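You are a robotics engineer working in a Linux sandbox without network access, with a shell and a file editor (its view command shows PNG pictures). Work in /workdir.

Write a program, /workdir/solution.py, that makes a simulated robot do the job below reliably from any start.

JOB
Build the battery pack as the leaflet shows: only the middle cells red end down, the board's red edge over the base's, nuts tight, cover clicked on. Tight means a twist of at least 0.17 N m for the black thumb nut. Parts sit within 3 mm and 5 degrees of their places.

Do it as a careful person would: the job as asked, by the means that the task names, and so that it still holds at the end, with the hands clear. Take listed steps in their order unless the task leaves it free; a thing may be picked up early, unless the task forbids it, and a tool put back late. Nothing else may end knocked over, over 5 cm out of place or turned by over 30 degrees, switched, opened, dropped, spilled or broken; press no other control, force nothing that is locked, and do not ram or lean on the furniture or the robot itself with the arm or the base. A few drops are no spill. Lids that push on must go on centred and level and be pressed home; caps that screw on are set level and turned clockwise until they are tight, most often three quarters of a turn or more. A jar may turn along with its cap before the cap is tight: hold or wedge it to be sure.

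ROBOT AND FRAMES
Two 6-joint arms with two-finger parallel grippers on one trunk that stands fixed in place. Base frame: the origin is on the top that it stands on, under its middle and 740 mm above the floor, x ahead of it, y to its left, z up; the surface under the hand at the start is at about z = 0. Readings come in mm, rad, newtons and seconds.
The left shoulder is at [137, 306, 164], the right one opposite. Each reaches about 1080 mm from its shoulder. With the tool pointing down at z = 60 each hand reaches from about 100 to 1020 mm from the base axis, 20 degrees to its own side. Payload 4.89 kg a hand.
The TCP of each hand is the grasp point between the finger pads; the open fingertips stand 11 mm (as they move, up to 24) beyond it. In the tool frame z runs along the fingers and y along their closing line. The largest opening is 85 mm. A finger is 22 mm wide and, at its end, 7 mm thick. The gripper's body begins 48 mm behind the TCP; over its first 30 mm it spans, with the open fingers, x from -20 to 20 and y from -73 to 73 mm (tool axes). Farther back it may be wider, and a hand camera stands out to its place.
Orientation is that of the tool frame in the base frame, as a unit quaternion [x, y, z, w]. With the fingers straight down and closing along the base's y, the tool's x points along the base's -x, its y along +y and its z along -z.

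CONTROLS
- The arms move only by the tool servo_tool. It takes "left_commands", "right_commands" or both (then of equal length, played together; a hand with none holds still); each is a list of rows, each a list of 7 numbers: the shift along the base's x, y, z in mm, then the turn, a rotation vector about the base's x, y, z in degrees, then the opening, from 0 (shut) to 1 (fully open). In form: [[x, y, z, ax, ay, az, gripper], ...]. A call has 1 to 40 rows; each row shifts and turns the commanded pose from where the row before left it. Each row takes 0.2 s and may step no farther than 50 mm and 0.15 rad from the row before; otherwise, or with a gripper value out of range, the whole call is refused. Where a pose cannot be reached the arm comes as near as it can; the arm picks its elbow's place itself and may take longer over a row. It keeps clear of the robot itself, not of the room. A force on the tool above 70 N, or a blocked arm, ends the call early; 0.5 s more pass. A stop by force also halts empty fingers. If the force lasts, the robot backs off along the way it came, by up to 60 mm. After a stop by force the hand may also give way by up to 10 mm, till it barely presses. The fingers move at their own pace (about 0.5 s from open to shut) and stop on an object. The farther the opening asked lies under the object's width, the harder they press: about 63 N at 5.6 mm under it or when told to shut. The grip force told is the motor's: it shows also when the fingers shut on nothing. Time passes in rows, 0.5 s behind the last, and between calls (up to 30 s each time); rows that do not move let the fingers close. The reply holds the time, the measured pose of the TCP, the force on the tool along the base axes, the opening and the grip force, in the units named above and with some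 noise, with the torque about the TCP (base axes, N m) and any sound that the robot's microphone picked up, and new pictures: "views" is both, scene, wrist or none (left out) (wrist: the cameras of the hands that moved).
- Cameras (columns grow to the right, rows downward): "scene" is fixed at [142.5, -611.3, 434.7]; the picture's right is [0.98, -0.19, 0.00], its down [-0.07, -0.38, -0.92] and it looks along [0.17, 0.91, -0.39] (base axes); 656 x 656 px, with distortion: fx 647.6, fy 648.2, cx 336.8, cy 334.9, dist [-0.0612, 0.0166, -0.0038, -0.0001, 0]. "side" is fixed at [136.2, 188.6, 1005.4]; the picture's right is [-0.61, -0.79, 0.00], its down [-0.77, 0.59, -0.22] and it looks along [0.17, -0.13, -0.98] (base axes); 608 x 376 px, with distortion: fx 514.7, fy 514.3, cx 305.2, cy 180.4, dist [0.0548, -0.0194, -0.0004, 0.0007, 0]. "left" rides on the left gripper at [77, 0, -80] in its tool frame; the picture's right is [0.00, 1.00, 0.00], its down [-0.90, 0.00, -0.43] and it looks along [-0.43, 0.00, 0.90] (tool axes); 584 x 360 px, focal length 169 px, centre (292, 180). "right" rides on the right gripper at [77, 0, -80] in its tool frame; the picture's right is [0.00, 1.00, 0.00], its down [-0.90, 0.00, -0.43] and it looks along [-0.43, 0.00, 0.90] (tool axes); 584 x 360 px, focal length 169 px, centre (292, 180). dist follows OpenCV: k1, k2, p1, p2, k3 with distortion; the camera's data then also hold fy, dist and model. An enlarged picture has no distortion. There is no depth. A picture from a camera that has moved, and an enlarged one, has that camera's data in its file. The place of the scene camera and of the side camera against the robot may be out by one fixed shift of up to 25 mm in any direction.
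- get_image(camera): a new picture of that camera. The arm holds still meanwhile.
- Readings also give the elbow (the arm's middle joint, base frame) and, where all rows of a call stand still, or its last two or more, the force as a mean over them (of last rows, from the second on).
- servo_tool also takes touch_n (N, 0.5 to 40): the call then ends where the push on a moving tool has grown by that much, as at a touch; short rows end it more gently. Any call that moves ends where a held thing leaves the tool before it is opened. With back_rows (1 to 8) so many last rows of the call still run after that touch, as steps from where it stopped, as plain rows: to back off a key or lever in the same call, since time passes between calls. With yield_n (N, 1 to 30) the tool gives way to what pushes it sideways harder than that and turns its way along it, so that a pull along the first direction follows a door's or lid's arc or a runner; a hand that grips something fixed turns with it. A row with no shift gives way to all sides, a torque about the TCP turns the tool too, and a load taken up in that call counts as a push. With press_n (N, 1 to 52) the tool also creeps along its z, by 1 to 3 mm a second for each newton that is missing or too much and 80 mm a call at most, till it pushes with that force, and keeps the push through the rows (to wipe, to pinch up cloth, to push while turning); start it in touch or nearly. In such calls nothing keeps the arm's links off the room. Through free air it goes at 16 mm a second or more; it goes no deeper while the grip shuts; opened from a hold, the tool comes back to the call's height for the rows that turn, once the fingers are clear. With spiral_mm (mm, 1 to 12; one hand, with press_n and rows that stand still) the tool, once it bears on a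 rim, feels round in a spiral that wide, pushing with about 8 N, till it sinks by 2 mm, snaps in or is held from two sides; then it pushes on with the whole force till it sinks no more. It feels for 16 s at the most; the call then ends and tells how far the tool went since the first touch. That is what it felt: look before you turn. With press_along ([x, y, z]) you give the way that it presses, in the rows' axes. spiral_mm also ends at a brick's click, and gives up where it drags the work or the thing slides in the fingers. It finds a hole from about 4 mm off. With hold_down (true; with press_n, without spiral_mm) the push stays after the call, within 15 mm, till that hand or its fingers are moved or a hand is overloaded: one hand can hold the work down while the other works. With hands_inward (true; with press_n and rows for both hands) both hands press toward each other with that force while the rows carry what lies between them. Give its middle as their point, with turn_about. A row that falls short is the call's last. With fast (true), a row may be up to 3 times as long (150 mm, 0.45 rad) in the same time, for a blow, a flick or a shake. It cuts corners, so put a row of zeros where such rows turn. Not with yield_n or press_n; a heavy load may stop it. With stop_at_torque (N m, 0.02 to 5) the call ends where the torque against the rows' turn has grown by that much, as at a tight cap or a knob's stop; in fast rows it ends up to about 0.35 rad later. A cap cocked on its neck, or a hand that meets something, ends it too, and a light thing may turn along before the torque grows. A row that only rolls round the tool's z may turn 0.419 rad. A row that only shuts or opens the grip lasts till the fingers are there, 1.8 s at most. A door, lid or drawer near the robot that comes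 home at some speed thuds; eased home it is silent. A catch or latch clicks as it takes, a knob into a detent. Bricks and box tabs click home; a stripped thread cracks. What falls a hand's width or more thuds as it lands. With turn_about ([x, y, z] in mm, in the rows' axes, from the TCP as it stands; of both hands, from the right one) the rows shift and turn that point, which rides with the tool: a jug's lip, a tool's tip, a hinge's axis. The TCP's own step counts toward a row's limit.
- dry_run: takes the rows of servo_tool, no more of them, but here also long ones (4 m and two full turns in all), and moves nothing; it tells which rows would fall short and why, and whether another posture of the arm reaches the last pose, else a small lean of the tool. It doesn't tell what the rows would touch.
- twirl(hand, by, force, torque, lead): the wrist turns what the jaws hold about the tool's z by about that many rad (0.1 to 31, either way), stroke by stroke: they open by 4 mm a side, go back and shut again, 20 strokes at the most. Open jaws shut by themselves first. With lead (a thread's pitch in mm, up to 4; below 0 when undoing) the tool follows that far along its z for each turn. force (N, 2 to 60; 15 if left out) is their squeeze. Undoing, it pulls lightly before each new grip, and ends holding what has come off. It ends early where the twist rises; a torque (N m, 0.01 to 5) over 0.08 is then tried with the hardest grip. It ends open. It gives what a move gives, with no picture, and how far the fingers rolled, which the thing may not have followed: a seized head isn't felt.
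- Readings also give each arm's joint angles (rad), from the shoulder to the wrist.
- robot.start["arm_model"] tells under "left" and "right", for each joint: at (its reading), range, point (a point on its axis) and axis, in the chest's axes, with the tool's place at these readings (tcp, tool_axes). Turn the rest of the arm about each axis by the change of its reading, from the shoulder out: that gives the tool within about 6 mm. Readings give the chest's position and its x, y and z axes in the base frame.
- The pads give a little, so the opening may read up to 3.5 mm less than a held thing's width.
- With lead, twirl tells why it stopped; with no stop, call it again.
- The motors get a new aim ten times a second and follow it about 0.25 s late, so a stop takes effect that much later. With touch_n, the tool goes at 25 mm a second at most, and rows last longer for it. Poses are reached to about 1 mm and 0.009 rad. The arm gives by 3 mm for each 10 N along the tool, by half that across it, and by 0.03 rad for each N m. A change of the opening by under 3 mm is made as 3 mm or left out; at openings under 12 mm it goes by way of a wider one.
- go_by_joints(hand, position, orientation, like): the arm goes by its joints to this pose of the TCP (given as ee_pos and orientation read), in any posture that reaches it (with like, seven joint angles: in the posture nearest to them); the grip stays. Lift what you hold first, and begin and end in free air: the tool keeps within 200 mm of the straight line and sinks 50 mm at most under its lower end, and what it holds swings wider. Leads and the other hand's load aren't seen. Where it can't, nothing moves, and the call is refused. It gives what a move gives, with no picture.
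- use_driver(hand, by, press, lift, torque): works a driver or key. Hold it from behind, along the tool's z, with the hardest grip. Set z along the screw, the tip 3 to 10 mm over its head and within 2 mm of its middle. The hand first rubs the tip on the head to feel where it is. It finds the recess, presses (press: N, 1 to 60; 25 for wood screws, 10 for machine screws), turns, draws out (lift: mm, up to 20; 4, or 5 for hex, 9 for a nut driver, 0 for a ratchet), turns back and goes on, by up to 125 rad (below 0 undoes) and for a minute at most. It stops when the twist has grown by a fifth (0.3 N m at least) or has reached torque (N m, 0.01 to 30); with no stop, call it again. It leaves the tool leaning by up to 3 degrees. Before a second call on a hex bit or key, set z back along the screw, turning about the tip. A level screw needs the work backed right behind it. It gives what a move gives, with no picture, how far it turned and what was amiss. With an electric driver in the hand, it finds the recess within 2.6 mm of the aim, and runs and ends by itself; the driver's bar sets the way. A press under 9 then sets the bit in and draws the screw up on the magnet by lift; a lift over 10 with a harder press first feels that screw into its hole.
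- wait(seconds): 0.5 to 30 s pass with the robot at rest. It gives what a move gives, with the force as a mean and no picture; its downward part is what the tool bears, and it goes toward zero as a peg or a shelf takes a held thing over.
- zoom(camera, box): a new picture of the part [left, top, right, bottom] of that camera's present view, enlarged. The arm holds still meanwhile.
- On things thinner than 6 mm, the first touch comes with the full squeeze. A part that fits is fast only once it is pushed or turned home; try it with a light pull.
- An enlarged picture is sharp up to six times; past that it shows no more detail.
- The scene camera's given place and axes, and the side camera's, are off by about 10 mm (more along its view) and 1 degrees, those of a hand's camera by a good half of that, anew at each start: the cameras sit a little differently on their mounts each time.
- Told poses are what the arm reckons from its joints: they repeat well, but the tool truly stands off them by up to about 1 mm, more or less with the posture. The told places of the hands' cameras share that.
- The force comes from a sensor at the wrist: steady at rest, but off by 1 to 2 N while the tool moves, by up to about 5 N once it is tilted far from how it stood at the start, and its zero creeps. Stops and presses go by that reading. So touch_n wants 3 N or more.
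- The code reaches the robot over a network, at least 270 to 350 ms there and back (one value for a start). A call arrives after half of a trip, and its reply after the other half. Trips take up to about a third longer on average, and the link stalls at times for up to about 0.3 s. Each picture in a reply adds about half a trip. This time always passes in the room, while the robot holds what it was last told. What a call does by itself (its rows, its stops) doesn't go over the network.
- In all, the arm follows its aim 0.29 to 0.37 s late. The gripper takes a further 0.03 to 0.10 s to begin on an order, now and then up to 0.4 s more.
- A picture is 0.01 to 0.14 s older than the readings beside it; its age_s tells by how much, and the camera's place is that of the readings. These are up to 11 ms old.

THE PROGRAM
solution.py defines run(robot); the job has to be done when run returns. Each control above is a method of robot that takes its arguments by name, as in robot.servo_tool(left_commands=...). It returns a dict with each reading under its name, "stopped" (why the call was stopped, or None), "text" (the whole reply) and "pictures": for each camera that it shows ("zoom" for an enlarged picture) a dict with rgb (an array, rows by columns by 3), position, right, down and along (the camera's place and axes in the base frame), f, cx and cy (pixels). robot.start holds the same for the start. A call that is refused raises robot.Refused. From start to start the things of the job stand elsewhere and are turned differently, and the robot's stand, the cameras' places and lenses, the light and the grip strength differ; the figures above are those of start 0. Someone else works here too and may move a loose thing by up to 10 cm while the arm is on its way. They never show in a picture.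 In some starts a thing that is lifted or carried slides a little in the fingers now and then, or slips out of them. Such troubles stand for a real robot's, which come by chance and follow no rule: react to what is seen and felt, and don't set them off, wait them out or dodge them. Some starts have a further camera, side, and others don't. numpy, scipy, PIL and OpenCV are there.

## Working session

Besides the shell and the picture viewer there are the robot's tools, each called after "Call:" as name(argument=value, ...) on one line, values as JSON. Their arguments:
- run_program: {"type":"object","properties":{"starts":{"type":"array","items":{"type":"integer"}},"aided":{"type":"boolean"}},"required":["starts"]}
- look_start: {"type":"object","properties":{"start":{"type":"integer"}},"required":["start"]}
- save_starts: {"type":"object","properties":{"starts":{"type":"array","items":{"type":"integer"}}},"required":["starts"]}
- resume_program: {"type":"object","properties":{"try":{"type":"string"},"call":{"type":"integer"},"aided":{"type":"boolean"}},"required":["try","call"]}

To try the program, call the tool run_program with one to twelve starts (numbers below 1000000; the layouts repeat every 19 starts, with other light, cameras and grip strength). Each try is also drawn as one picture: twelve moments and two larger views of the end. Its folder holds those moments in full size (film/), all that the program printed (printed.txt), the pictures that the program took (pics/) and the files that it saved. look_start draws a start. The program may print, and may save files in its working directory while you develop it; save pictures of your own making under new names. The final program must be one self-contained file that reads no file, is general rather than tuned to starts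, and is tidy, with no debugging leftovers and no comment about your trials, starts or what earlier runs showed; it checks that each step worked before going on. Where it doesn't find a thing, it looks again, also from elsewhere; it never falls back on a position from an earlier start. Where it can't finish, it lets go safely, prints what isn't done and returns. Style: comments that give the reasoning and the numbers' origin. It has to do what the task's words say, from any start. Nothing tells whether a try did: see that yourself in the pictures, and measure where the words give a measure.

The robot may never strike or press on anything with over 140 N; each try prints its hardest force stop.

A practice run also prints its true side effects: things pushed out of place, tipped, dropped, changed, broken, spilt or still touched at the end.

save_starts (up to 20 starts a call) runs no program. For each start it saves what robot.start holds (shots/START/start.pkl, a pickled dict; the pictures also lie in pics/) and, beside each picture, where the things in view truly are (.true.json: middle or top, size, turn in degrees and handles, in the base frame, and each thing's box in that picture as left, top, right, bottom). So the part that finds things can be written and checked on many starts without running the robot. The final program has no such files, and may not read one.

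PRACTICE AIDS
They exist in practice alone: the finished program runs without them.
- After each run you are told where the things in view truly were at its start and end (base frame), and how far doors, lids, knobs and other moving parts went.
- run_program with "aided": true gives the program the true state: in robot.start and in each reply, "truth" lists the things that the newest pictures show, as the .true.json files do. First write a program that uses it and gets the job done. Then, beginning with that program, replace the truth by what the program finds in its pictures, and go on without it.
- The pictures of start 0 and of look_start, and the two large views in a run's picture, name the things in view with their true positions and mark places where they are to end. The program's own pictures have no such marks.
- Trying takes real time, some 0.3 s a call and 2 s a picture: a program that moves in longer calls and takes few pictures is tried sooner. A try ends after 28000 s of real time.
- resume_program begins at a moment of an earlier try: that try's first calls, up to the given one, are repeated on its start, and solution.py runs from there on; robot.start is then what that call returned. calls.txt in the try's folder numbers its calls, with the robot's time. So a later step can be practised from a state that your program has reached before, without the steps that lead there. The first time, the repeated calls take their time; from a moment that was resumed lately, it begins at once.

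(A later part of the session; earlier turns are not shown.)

```bash
cd /workdir && sed 's/right joints allow.*//' runs/018_start0/notes.txt | cut -c1-200; tail -9 runs/018_start0/log.txt | cut -c1-260
```

```text
143 198s chosen cell right 0 30 6.80 [0. 0. 0.] 28 6.00
144 198s sight cell 0.72 0.81 at [223.9 -45.6   6.4] d [-0.39 -0.78  1.03] r [-0.57  0.1  -0.  ]
154 216s gripped cell 18.40 0.00 at [-0.1 -0.1 73.9] d [-0.15 -0.15 -0.6 ] r [ 0.34  0.19 -0.11]
159 224s sight pack 0.71 0.66 at [252.9 118.6   1. ] d [ 0.07 -0.36  0.59] r [-0.08  0.75  0.19]
162 227s in hand cell 0.77 0.00 at [232.5 141.7 101.7] d [-1.53  0.72  1.13] r [ 0.05 -0.65  0.  ]
165 233s settled cell 0.00 0.00 at [234.9 139.5 110.3] d [ 0.45  0.14 -0.06] r [-0.01 -0.05  0.09]
166 236s entry True 13.54 [ 0.1 -0.4 -0.5]
167 238s down True 3.14 [ 0.1  0.1 -0.7]
168 241s touch False -0.76 [ 0.8 -0.4  0. ] 
171 245s sight pack 0.75 0.56 at [252.9 118.4   1.1] d [ 0.05 -0.16  0.11] r [ 0.15 -0.21  0.01]
171 CHECKPOINT s02
174 251s chosen cell right 0 38 9.70 [0. 0. 0.] 28 6.00
175 251s sight cell 0.69 0.83 at [178.7 -38.4   6.1] d [ 0.79 -0.18  0.2 ] r [ 0.11 -0.49  0.  ]
185 270s gripped cell 18.00 0.00 at [-1.   0.4 75.2] d [-1.03  0.44  0.64] r [-0.3  -0.04  0.09]
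190 277s sight pack 0.79 0.56 at [253.4 118.1   0.5] d [ 0.46 -0.31 -0.57] r [-0.34 -0.51 -0.13]
193 280s in hand cell 0.77 0.00 at [266.9 145.  101. ] d [-0.22  0.1   0.7 ] r [-0.26  0.69  0.  ]
200 293s settled cell 0.00 0.00 at [270.6 142.6 110.7] d [ 0.32 -0.47  0.36] r [-0.12  0.39 -0.17]
201 296s entry True 14.06 [ 0.6  0.8 -0.9]
202 298s down True 3.26 [ 0.4 -0.7 -0.4]
203 301s touch False -0.14 [0.4 0.2 0.4] 
206 305s sight pack 0.76 0.67 at [253.2 118.2   0.9] d [-0.15  0.12  0.35] r [ 0.05 -0.04  0.03]
206 CHECKPOINT s03
209 311s chosen cell right 0 38 11.50 [0. 0. 0.] 28 5.90
210 311s sight cell 0.79 0.78 at [217.5 -86.8  70.7] d [-0.38 -0.29  0.67] r [0.06 0.3  0.62]
220 329s gripped cell 18.00 0.00 at [-0.7 -0.7  9.9] d [-0.7  -0.66  0.38] r [-0.42 -0.05 -0.45]
225 336s sight pack 0.76 0.40 at [253.  118.3   0.1] d [-0.26  0.12 -0.74] r [0.16 0.26 0.12]
228 340s in hand cell 0.79 0.00 at [235.7 116.9 165.3] d [-0.97  0.1  -0.09] r [0.27 0.41 0.  ]
235 352s settled cell 0.00 0.00 at [236.  114.4 108.7] d [-0.42  0.11 -0.27] r [-0.39 -0.34  0.22]
236 355s entry True 14.23 [ 0.4 -0.3 -1.1]
237 358s down True 3.13 [-0.2 -0.3 -0.9]
238 360s touch False 0.63 [-0.9 -0.1  0.4] 
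241 364s sight pack 0.72 0.48 at [252.9 118.7   0.3] d [-0.08  0.34  0.14] r [-0.09  0.02 -0.12]
241 CHECKPOINT s04
244 369s chosen cell right 0 38 11.50 [0. 0. 0.] 21.50 1.90
245 369s sight cell 0.85 0.54 at [183.9   3.5  70.7] d [0.44 0.12 0.11] r [0.37 0.09 0.62]
255 388s gripped cell 18.40 0.00 at [ 0.3  0.4 10. ] d [0.26 0.43 0.52] r [ 0.28 -0.13 -0.16]
260 394s sight pack 0.76 0.34 at [252.8 118.7   0.6] d [-0.1   0.04  0.36] r [ 0.55  0.2  -0.08]
263 398s in hand cell 0.78 0.00 at [269.9 119.7 166.6] d [-0.64  0.24 -0.46] r [0.05 1.16 0.01]
270 410s settled cell 0.00 0.00 at [271.3 118.3 108.7] d [ 0.09 -0.69 -0.34] r [ 0.2   0.26 -0.23]
271 413s entry True 13.66 [ 0.4  0.4 -0.7]
272 415s down True 2.66 [0.2 0.3 0. ]
273 418s touch False 0.66 [-0.2  0.1  0.8] 
276 422s sight pack 0.76 0.43 at [252.8 118.8   0.4] d [ 0.05  0.11 -0.19] r [-0.2  -0.37 -0.05]
276 CHECKPOINT s05
279 428s chosen cell right 0 38 11.50 [0. 0. 0.] 28 5.90
280 428s sight cell 0.83 0.84 at [ 177.6 -156.5   -0.3] d [0.56 1.43 0.57] r [ 1.1  -0.67  0.62]
285 438s gripped cell 18.00 0.00 at [ 0.3 -0.1 74.7] d [ 0.33 -0.14  0.16] r [ 0.16 -0.04  0.05]
290 446s sight pack 0.75 0.38 at [252.8 118.4   0.6] d [-0.08 -0.39  0.15] r [-0.08 -0.11  0.04]
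293 449s in hand cell 0.72 0.00 at [238.2  92.4 100.9] d [-0.53  0.16  0.67] r [ 0.16  0.02 -0.  ]
299 460s settled cell 0.00 0.00 at [238.6  91.8 109.5] d [ 0.43 -0.02 -0.23] r [ 0.05 -0.15  0.1 ]
300 463s entry True 14.17 [ 0.6 -0.1 -0.9]
301 465s down True 2.27 [ 0.6  0.5 -0.9]
302 468s touch False 0.07 [0.2 0.4 0.3] 
305 472s sight pack 0.66 0.37 at [252.9 118.7   0.7] d [0.17 0.24 0.06] r [-0.    0.   -0.06]
305 CHECKPOINT s06
308 477s chosen cell right 0 38 11.50 [0. 0. 0.] 21.50 1.90
309 477s sight cell 0.94 0.96 at [266.3  11.3   2.1] d [ 0.4  -1.04  1.49] r [0.26 0.2  0.62]
314 486s gripped cell 18.40 0.00 at [ 0.1 -0.2 75.1] d [ 0.11 -0.21  0.62] r [-0.27  0.05  0.12]
319 494s sight pack 0.72 0.36 at [252.9 118.3   0.7] d [-0.02 -0.39  0.03] r [ 0.14  0.24 -0.04]
322 497s in hand cell 0.66 0.00 at [272.7  97.1  99.7] d [-0.83 -0.09  1.89] r [-0.04  1.11 -0.  ]
324 502s settled cell 0.00 0.00 at [273.7  93.3 111.8] d [-0.01  0.08  0.46] r [0.08 0.08 0.29]
325 505s entry True 14.56 [ 0.3  0.3 -1.1]
326 507s down True 2.56 [ 0.4 -0.3 -0.6]
327 509s touch False 1.06 [0.6 0.3 0.5] 
329 513s pressed 
332 517s sight pack 0.67 0.34 at [252.9 118.5   1. ] d [0.03 0.24 0.35] r [ 0.23 -0.05  0.12]
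332 CHECKPOINT s07
335 523s chosen spacer right 0 35 11.50 [0. 0. 0.] 25 3.30
336 523s sight spacer 0.93 0.99 at [238.5 287.2   0.7] d [ 0.49 -0.03  0.55] r [-0.24 -0.25  0.6 ]
346 542s gripped spacer 14.80 0.00 at [ 0.5 -0.5 41.9] d [ 0.5  -0.52  0.29] r [-0.15  0.05 -0.08]
351 549s sight pack 0.76 0.35 at [253.  118.5   1.5] d [ 0.1  -0.07  0.5 ] r [-0.29 -0.13 -0.01]
354 552s in hand spacer 0.72 0.00 at [247.7 164.5 105.8] d [-0.12  0.1   0.32] r [-0.28  0.14  0.  ]
357 558s settled spacer 0.00 0.00 at [248.  164.8 136.5] d [ 0.01 -0.    0.34] r [ 0.15 -0.24 -0.08]
358 561s entry True 54.44 [ 0.7  0.1 -0.8]
359 566s down True 2.34 [ 0.8  0.  -0.5]
360 568s touch False -0.56 [ 1.   0.3 -0.1] 
363 572s sight pack 0.73 0.35 at [252.6 118.4   1.3] d [-0.42 -0.05 -0.19] r [-0.09  0.09  0.01]
363 CHECKPOINT s08
366 578s chosen spacer right 0 35 11.50 [0. 0. 0.] 25 3.30
367 578s sight spacer 1.00 1.00 at [ 306.2 -117.     0.2] d [ 0.46  0.23 -0.22] r [ 0.83 -0.15  0.  ]
377 596s gripped spacer 13.90 0.00 at [-0.4 -0.2 42.2] d [-0.4  -0.19  0.58] r [ 0.13  0.15 -0.08]
382 604s sight pack 0.65 0.26 at [253.1 118.3   1.6] d [ 0.46 -0.11  0.26] r [ 0.38 -0.06 -0.2 ]
385 608s in hand spacer 0.95 0.00 at [258.2  71.3 104.4] d [-0.13  0.32 -0.2 ] r [-0.09  0.29  0.  ]
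392 620s settled spacer 0.00 0.00 at [258.5  70.2 134.9] d [0.1  0.38 0.02] r [-0.29 -0.    0.28]
393 622s entry True 54.62 [ 0.5  0.7 -0.6]
394 625s down False 46.22 [0.5 1.2 0.1]
395 626s touch False 46.22 [0.8 0.8 0.2] 
397 630s pressed 
400 634s sight pack 0.67 0.40 at [252.9 118.7   0.9] d [-0.16  0.43 -0.71] r [0.04 0.17 0.18]
400 CHECKPOINT s09
403 641s chosen holder right 0 78 11.50 [0. 0. 0.] 68 5.80
404 641s sight holder 0.99 0.98 at [341.3 379.9   0.2] d [-0.22  0.14 -0.96] r [-0.05  0.28 -0.  ]
399 634s servo_tool {'right_commands': '8 rows sum [ 0.  0. 55. -0. -0.  0.] g25.0'} => right_ee_pos: [258.5, 69.5, 174.6] | right_wrist_force: [0.5, 0.6, -0.9] | right_moment: [-0.09, 0.08, 0.0] | right_grip_width: 24.8 | right joints allow a turn about the t
400 634s zoom {'camera': 'right', 'box': [197, 129, 397, 252]} => 
401 634s dry_run {'right_commands': '9 rows sum [  82.94  310.25 -150.07   -1.04   -0.21  -12.84] g78.0'} => every row is in reach
402 634s dry_run {'right_commands': '15 rows sum [ -5.18  48.   -90.36  -0.1    0.23  -0.1 ] g78.0'} => every row is in reach
403 641s servo_tool {'right_commands': '17 rows sum [ 82.94 310.25 -95.07  -1.04  -0.21 -12.84] g78.0'} => right_ee_pos: [341.6, 379.7, 78.8] | right_wrist_force: [1.0, -0.2, -0.1] | right_moment: [0.02, 0.15, 0.04] | right_grip_width: 78.0 | right joints allo
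404 641s zoom {'camera': 'right', 'box': [193, 115, 405, 246]} => 
405 644s servo_tool {'right_commands': '5 rows sum [ -0.27   0.22 -30.97   0.01   0.01   0.13] g78.0'} => right_ee_pos: [341.4, 379.8, 47.7] | right_wrist_force: [0.8, -0.1, -0.6] | right_moment: [0.04, 0.12, 0.01] | right_grip_width: 78.0 | right joints allow
406 645s servo_tool {'right_commands': '3 rows sum [  0.     0.   -11.87   0.    -0.    -0.  ] g78.0'} => right_ee_pos: [341.4, 379.5, 36.6] | right_wrist_force: [0.1, 0.6, -0.2] | right_moment: [-0.08, 0.03, 0.02] | right_grip_width: 78.0 | right joints allow
407 648s servo_tool {'right_commands': '7 rows sum [  0.     0.   -12.26   0.    -0.    -0.  ] g78.0', 'touch_n': 6} => right_ee_pos: [341.5, 380.0, 31.5] | right_wrist_force: [1.3, 0.7, 2.2] | right_moment: [-0.07, 0.19, -0.01] | right_grip_width: 78.0 | righ
```

View /workdir/runs/018_start0/film.png

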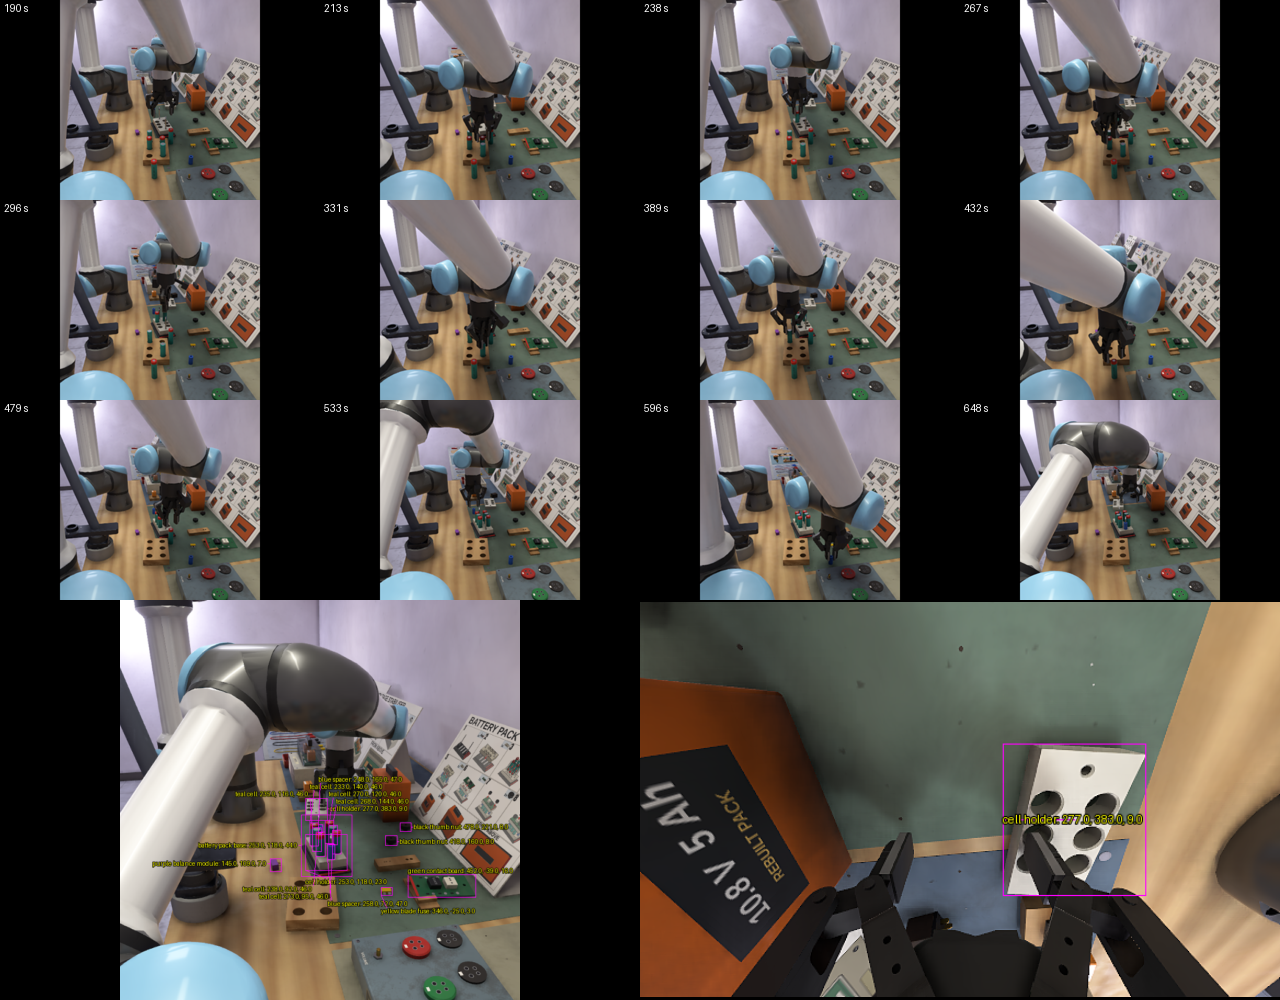

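```bash
cd /workdir; wc -l src/*.py; cat cfg.json; cat exp/devrun.py
```

```text
   94 src/a_core.py
  165 src/b_arm.py
   86 src/c_pic.py
  192 src/d_shape.py
   48 src/d_zhand.py
  182 src/e_fit.py
  156 src/f_parts.py
  225 src/g_find.py
  209 src/h_plan.py
  183 src/i_work.py
  221 src/j_job.py
    5 src/k_run.py
 1766 total
{"keep":1,"until":13,"resume":"/workdir/runs/014_start0/s01.ckpt"}
# ---- development wrapper
import pickle, io, os, json, time, traceback
CFG = json.load(open('/workdir/cfg.json'))
LOG = open('log.txt', 'w'); NOTE = open('notes.txt', 'w')
np.set_printoptions(precision=2, suppress=True, linewidth=200)
class Spy:
    def __init__(s, robot): s.r = robot; s.n = 0; s.start = robot.start; s.Refused = robot.Refused; s.t = 0; s.pic = 0
    def __getattr__(s, name):
        f = getattr(s.r, name)
        def call(**k):
            s.n += 1
            a = {x: (f'{len(v)} rows sum {np.array(v)[:, :6].sum(0)} g{v[-1][6]*85:.1f}' if x.endswith('commands') else v) for x, v in k.items() if x != 'views'}
            try: r = f(**k)
            except s.Refused as e: print(s.n, name, a, 'REFUSED', e, file=LOG, flush=True); raise
            s.t = r.get('time_s', s.t)
            side = k.get('hand') or ('left' if 'left_commands' in k else 'right')
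            keep = [l for l in r['text'].split('\n') if not l.startswith(('left_', 'right_', 'chest', 'time_s')) or l.startswith(tuple(side + x for x in ('_ee_pos', '_wrist_f', '_moment', '_grip_w')))]
            print(s.n, f'{s.t:.0f}s', name, a, '=>', ' | '.join(keep) if name != 'zoom' else '', file=LOG, flush=True)
            return r
        return call
SPY = None
def note(*a):
    if len(a) >= 6 and isinstance(a[4], np.ndarray) and a[4].shape == (4, 4):
        A, B = a[4], a[5]; R = a[8][:3, :3] if len(a) > 8 else np.eye(3)
        s = f'{a[0]} {a[1]} {a[2]:.2f} {a[3]:.2f} at {B[:3,3].round(1)} d {(B[:3,3]-A[:3,3])@R} r {np.degrees(rotvec_of(B@inv(A)))@R}'
        if len(a) > 6:
            p = a[6]; im = p.rgb[..., ::-1].copy(); m = EdgeMatch(p, a[7].shape, B, 0.5)
            for u, f, o in zip(p.project(apply(B, m.local)), m.found, m.offsets):
                cv2.circle(im, tuple(int(v) for v in u * 8), 8, (0, 255, 0) if f and abs(o) < 1.2 else (255, 0, 255), -1, cv2.LINE_AA, 3)
            name = f'n{SPY.n:04d}_{a[0].replace(" ","")}_{a[1]}'
            cv2.imwrite(name + '.jpg', im)
            if CFG.get('keep'): pickle.dump(dict(rgb=p.rgb, f=p.f, centre=p.centre, told=p.told, tool=p.tool, err=p.arm.camera_error, width=p.arm.width, before=A, after=B), open(name + '.pkl', 'wb'))
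    else:
        s = ' '.join(f'{x:.2f}' if isinstance(x, float) else (' | '.join(l for l in x.split('\n') if not l.startswith(('left_', 'right_', 'chest', 'time_s'))) if isinstance(x, str) else str(x)) for x in a)
    print(SPY.n, f'{SPY.t:.0f}s', s, file=NOTE, flush=True)
def singles():
    d = {'kind' + k.name: k for k in NEEDED}; d.update({f'step{i}': s for i, s in enumerate(STEPS)})
    d.update({k: v for k, v in globals().items() if isinstance(v, type) and v.__module__ == Arm.__module__})
    d['robot'] = SPY
    return d
def save(b, name):
    ids = {id(v): k for k, v in singles().items()}
    class P(pickle.Pickler):
        def persistent_id(s, o): return ids.get(id(o))
    P(open(name + '.ckpt', 'wb')).dump((SPY.n, b)); print(SPY.n, 'CHECKPOINT', name, file=NOTE, flush=True)
def restore(path):
    d = singles()
    class U(pickle.Unpickler):
        def persistent_load(s, k): return d[k]
    SPY.n, b = U(open(path, 'rb')).load(); return b
def run(robot):
    global SPY
    SPY = Spy(robot); t0 = time.time()
    try:
        if CFG.get('resume'):
            b = restore(CFG['resume']); r = SPY.wait(seconds=0.5)
            assert all(norm(a.pose[:3, 3] - r[a.side + '_ee_pos']) < 2 for a in b.arms), 'checkpoint does not match'
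        else: b = Builder(SPY); b.take_stock(); save(b, 's00')
        if CFG.get('exec'): exec(open(CFG['exec']).read(), dict(globals(), b=b)); return
        for step in STEPS[len(b.done):CFG.get('until', 99)]:
            b.add(step); save(b, f's{len(b.done):02d}')
    except Exception: print(traceback.format_exc()[-700:])
    finally: print('calls', SPY.n, 'sim', round(SPY.t), 'wall', round(time.time() - t0))
```

```bash
cd /workdir; cat src/a_core.py src/b_arm.py src/c_pic.py
```

```text
"""Builds the battery pack of the leaflet with two arms and their hand cameras.

All lengths are in mm, angles in rad unless they go through radians(), forces in N.
A pose is a 4 x 4 matrix. Sizes of parts and of the gripper were measured in enlarged
pictures from several sides.
"""
import itertools
from functools import cached_property, lru_cache
from math import atan2, ceil, cos, pi, radians, sin

import cv2
import numpy as np
from numpy.linalg import inv, norm
from scipy import ndimage
from scipy.sparse.csgraph import connected_components
from scipy.spatial import KDTree
from scipy.spatial.transform import Rotation

X, Y, Z = np.eye(3)


class Trouble(Exception):
    """A step did not go as planned; the caller looks again and retries."""


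# ---------------------------------------------------------------------------------------
# Poses
# ---------------------------------------------------------------------------------------

def shift(x=0.0, y=0.0, z=0.0):
    T = np.eye(4)
    T[:3, 3] = x, y, z
    return T


def turn(rotvec):
    T = np.eye(4)
    T[:3, :3] = cv2.Rodrigues(np.array(rotvec, float))[0]
    return T


def frame(x_axis, y_axis, z_axis, origin):
    T = np.eye(4)
    T[:3] = np.column_stack([x_axis, y_axis, z_axis, origin])
    return T


def small_move(v):
    """The pose change for six numbers: a shift, then a rotation vector."""
    return shift(*v[:3]) @ turn(v[3:])


def rotvec_of(T):
    return Rotation.from_matrix(T[:3, :3]).as_rotvec()


def apply(T, points):
    """Many points moved by one pose, or one point by many."""
    return np.asarray(points) @ np.swapaxes(T[..., :3, :3], -1, -2) + T[..., :3, 3]


def placed(T, point):
    """T's orientation at another point."""
    return shift(*(np.asarray(point) - T[:3, 3])) @ T


def raised(T, height):
    return shift(z=height) @ T


def unit(v):
    return v / np.maximum(norm(v, axis=-1, keepdims=True), 1e-9)


def swing(a, b):
    """The shortest rotation that takes direction a to direction b."""
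    axis = np.cross(a, b)
    return turn(unit(axis) * atan2(norm(axis), np.dot(a, b)))


def yaw_of(T):
    return atan2(T[1, 0], T[0, 0])


def apart(A, B):
    """Distance and angle between two poses."""
    return norm(A[:3, 3] - B[:3, 3]), norm(rotvec_of(inv(A) @ B))


def pointing_down(point, yaw=0.0):
    """Tool pose with the fingers down; at yaw 0 the camera is on the robot's side."""
    return shift(*point) @ turn(Z * yaw) @ turn(Y * pi)


# ---------------------------------------------------------------------------------------
# Arms
# ---------------------------------------------------------------------------------------

JOINTS = [0, 1, 3, 4, 5, 6]      # the third of the seven readings is no real joint
FULL_OPENING = 85.0
ROW_MM, ROW_RAD = 42.0, 0.13     # a little under the 50 mm and 0.15 rad that a row may step


def between(A, B, share, roll):
    """A pose on the straight way from A to B that rolls by `roll` about the tool's z."""
    lean = rotvec_of(swing(A[:3, 2], B[:3, 2]))
    point = A[:3, 3] + share * (B[:3, 3] - A[:3, 3])
    return placed(turn(lean * share) @ A @ turn(Z * roll * share), point)


def roll_between(A, B):
    return yaw_of(inv(swing(A[:3, 2], B[:3, 2]) @ A) @ B)


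class Arm:
    """One arm: its kinematics, its last readings and its plain moves."""

    def __init__(self, robot, side):
        self.robot, self.side = robot, side
        self.sign = 1 if side == "left" else -1
        start = robot.start
        model = start["arm_model"][side]
        chest = frame(*start["chest axes"], start["chest position"])
        self.q_model = np.array(model["at"])[JOINTS]
        self.limits = np.array(model["range"])[JOINTS]
        self.points = apply(chest, np.array(model["point"])[JOINTS])
        self.axes = unit(np.array(model["axis"])[JOINTS] @ chest[:3, :3].T)
        self.tool_model = chest @ frame(*model["tool_axes"], model["tcp"])
        self.read(start)
        self.opening = FULL_OPENING          # the commanded opening
        self.told_mount = inv(self.pose) @ told_pose(start["pictures"][side])
        self.focal = start["pictures"][side]["f"]
        self.camera_error = np.eye(4)        # true camera pose in the told camera's frame

    def read(self, reply):
        side = self.side
        rotation = Rotation.from_quat(reply[side + "_orientation"]).as_matrix()
        self.pose = frame(*rotation.T, reply[side + "_ee_pos"])
        self.q = np.array(reply[side + "_joint angles"])[JOINTS]
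        self.width = reply[side + "_grip_width"]
        self.force = np.array(reply[side + "_wrist_force"])
        self.moment = np.array(reply[side + "_moment"])
        self.stopped, self.text = reply["stopped"], reply["text"]

    def forward(self, q):
        """Tool pose, joint points and joint axes at the joint angles q."""
        T, points, axes = np.eye(4), [], []
        for point, axis, angle in zip(self.points, self.axes, q - self.q_model):
            points.append(apply(T, point))
            axes.append(T[:3, :3] @ axis)
            step = turn(axis * angle)
            step[:3, 3] = point - step[:3, :3] @ point
            T = T @ step
        return T @ self.tool_model, np.array(points), np.array(axes)

    def inverse(self, T, q):
        """Joint angles for T in the posture of the nearby angles q, or None."""
        for _ in range(12):
            now, points, axes = self.forward(q)
            miss = T[:3, 3] - now[:3, 3]
            twist = cv2.Rodrigues(T[:3, :3] @ now[:3, :3].T)[0].ravel()
            if norm(miss) < 1 and norm(twist) < 0.005:
                margin = np.minimum(q - self.limits[:, 0], self.limits[:, 1] - q)
                # Near a straight elbow or wrist the joints would race.
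                bent = q[2] > 0.3 and abs(sin(q[4])) > 0.25
                return q if margin.min() > 0.05 and bent else None
            jacobian = np.vstack([np.cross(axes, now[:3, 3] - points).T, axes.T])
            step = np.linalg.lstsq(jacobian, np.r_[miss, twist], rcond=None)[0]
            q = q + step * min(1.0, 0.5 / np.abs(step).max())
        return None

    def line(self, A, q, B):
        """Poses and joint angles along the straight way from A to B, or None.

        The wrist cannot go round and round, so the roll may have to go the long way."""
        short = roll_between(A, B)
        lean = norm(rotvec_of(swing(A[:3, 2], B[:3, 2])))
        for roll in sorted((short, short - 2 * pi, short + 2 * pi), key=abs):
            count = max(1, ceil(apart(A, B)[0] / 80), ceil((abs(roll) + lean) / 0.5))
            way, angles = [], q
            for i in range(1, count + 1):
                T = between(A, B, i / count, roll)
                angles = self.inverse(T, angles)
                if angles is None:
                    break
                way.append((T, angles))
            else:
                return way
        return None

    def rows(self, poses, row_mm, row_rad):
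        """Rows for servo_tool that lead from the measured pose through the poses."""
        rows, last = [], self.pose
        for T in poses:
            move, rotvec = T[:3, 3] - last[:3, 3], rotvec_of(T @ inv(last))
            count = max(1, ceil(norm(move) / row_mm), ceil(norm(rotvec) / row_rad))
            row = [*(move / count), *np.degrees(rotvec / count), self.opening / FULL_OPENING]
            rows += [[float(v) for v in row]] * count
            last = T
        return rows

    def still(self, count):
        return [[0.0] * 6 + [self.opening / FULL_OPENING]] * count

    def send(self, rows, **options):
        """Plays the rows; tells whether nothing stopped them."""
        for first in range(0, len(rows), 40):
            commands = {self.side + "_commands": rows[first:first + 40]}
            self.read(self.robot.servo_tool(**commands, views="none", **options))
            if self.stopped:
                return False
        return True

    def follow(self, poses, row_mm=ROW_MM):
        """Goes through the poses in free air."""
        self.send(self.rows(poses, row_mm, ROW_RAD) + self.still(2))      # the arm lags by 1/3 s
        distance, angle = apart(self.pose, poses[-1])
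        if self.stopped or distance > 8 or angle > 0.06:
            raise Trouble(f"the {self.side} arm did not get through: {self.stopped or 'it fell short'}")

    def feel(self, move, force, row_mm=4.0):
        """Shifts the tool till the push has grown by the force; tells whether it got all the way.

        It is one call, since each call measures the growth from its own start."""
        count = int(np.clip(ceil(norm(move) / row_mm), 1, 38))
        rows = self.rows([shift(*move) @ self.pose], norm(move) / count + 1e-6, 1)
        return self.send(rows + self.still(2), touch_n=force)

    def settle(self, T):
        """Comes down to T. Each move to the side lands some 0.3 mm off at random, whereas a
        plain descent keeps its line, so the hand corrects only till it has had a good landing."""
        self.follow([raised(T, 12)], 15)
        for height in (10, 8, 6, 4, 2):
            if norm(T[:2, 3] - self.pose[:2, 3]) < 0.3 and apart(T, self.pose)[1] < 0.006:
                break
            self.follow([raised(T, height)])
        self.follow([raised(self.pose, T[2, 3] - self.pose[2, 3])])

    def press(self, force, rows=5, **options):
        """Presses straight down, then takes the push off: the arm gives by 0.4 mm a newton."""
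        self.send(self.still(rows), press_n=force, press_along=[0, 0, -1], **options)
        text = self.text
        self.send(self.rows([raised(self.pose, max(0, 0.4 * self.force[2] - 0.5))], 4, 1) + self.still(2))
        return text

    def grip(self, opening):
        self.opening = float(np.clip(opening, 0, FULL_OPENING))
        self.send(self.still(1))

    def clear_of_robot(self, poses):
        """Asks the robot whether this way keeps clear of its own body and other arm."""
        rows = self.rows(poses, 1e4, 1.5)
        try:
            reply = self.robot.dry_run(**{self.side + "_commands": rows})
        except self.robot.Refused:
            return False
        return "fall short" not in reply["text"]


# ---------------------------------------------------------------------------------------
# Pictures
# ---------------------------------------------------------------------------------------

PICTURE_SIZE = np.array([584, 360])
# The parts' paints: hue and its tolerance in degrees, and the least saturation, on a plane
# of logarithmic colour ratios that shadows hardly change. The bench's wood and mats stay
# under these saturations.
PAINTS = {"red": (6, 16, 0.42), "orange": (29, 12, 0.62), "yellow": (55, 11, 0.52), "green": (140, 19, 0.24),
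          "teal": (169, 17, 0.25), "blue": (-137, 27, 0.34), "purple": (-70, 25, 0.27)}


def ramp(value, middle, width):
    """Goes from 0 to 1 as the value passes the middle."""
    return np.clip(0.5 + (value - middle) / width, 0, 1)


def told_pose(picture):
    T = frame(picture["right"], picture["down"], picture["along"], picture["position"])
    T[:3, :3] = Rotation.from_matrix(T[:3, :3]).as_matrix()
    return T


class Picture:
    """A picture of a hand camera, with the camera's pose and the tool's at that moment."""

    def __init__(self, arm, data):
        self.arm, self.rgb = arm, np.asarray(data["rgb"])
        self.smooth = cv2.GaussianBlur(self.rgb.astype(np.float32), (0, 0), 0.8)
        # The told centre counts from the first pixel's corner, arrays from its middle.
        self.f, self.centre = data["f"], np.array([data["cx"], data["cy"]]) - 0.5
        self.told = told_pose(data)
        self.tool = self.told @ inv(arm.told_mount)
        self.likenesses = {}
        self.fingers = [solid.moved(self.tool) for solid in [*finger_solids(arm.width), PALM]]

    @property
    def camera(self):
        return self.told @ self.arm.camera_error

    @cached_property
    def faintest_edge(self):
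        """The least slope, in grey levels a pixel, that stands out from this picture's grain."""
        slopes = norm(self.smooth[::4, 2::4] - self.smooth[::4, :-2:4], axis=2) / 2
        return float(np.clip(3 * np.percentile(slopes, 30), 1.0, 2.5))

    @cached_property
    def lines(self):
        """Where the picture has edges: their strength (0 to 1) times the cosine and sine of
        twice their direction. Clutter of all directions then averages to nothing."""
        level = np.log(self.smooth + 25)
        gx, gy = (cv2.Sobel(level, -1, *order, scale=1 / 8) for order in ((1, 0), (0, 1)))
        xx, xy, yy = (gx * gx).sum(axis=2), (gx * gy).sum(axis=2), (gy * gy).sum(axis=2)
        return cv2.GaussianBlur(np.dstack([xx - yy, 2 * xy]) / (xx + yy + 0.05 ** 2)[..., None], (0, 0), 0.8)

    def likeness(self, colour):
        """For each pixel, from 0 to 1, how well it agrees with a named colour."""
        if colour not in self.likenesses:
            self.likenesses[colour] = np.uint8(255 * self.judge(colour))      # bytes, to save memory
        return self.likenesses[colour] * np.float32(1 / 255)

    def judge(self, colour):
        red, green, blue = np.log(self.smooth + 10).transpose(2, 0, 1)
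        chroma = (2 * red - green - blue) / 6 ** 0.5 + 1j * (green - blue) / 2 ** 0.5
        if colour in PAINTS:
            hue, tolerance, saturation = PAINTS[colour]
            off = abs(np.angle(chroma * np.exp(-1j * radians(hue)), deg=True))
            return ramp(abs(chroma), saturation, 0.12) * ramp(-off, -tolerance, 10)
        grey = ramp(-abs(chroma), -0.22, 0.12)
        if colour == "grey":
            return grey
        # Exposure differs, so white and black are judged against the picture's median.
        light = (red + green + blue) / 3
        light = (light - np.median(light[::4, ::4])) * (1 if colour == "white" else -1)
        return grey * ramp(light, 0.25, 0.5)

    def from_plane(self, z, corner, step):
        """The homography from the cells (row along x, column along y) of a level grid."""
        lens = np.array([[self.f, 0, self.centre[0]], [0, self.f, self.centre[1]], [0, 0, 1]])
        return lens @ inv(self.camera)[:3] @ [[0, step, corner[0]], [step, 0, corner[1]], [0, 0, z], [0, 0, 1]]

    def project(self, points):
        local = apply(inv(self.camera), points)
        return self.f * local[..., :2] / np.maximum(local[..., 2:], 1e-3) + self.centre
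```

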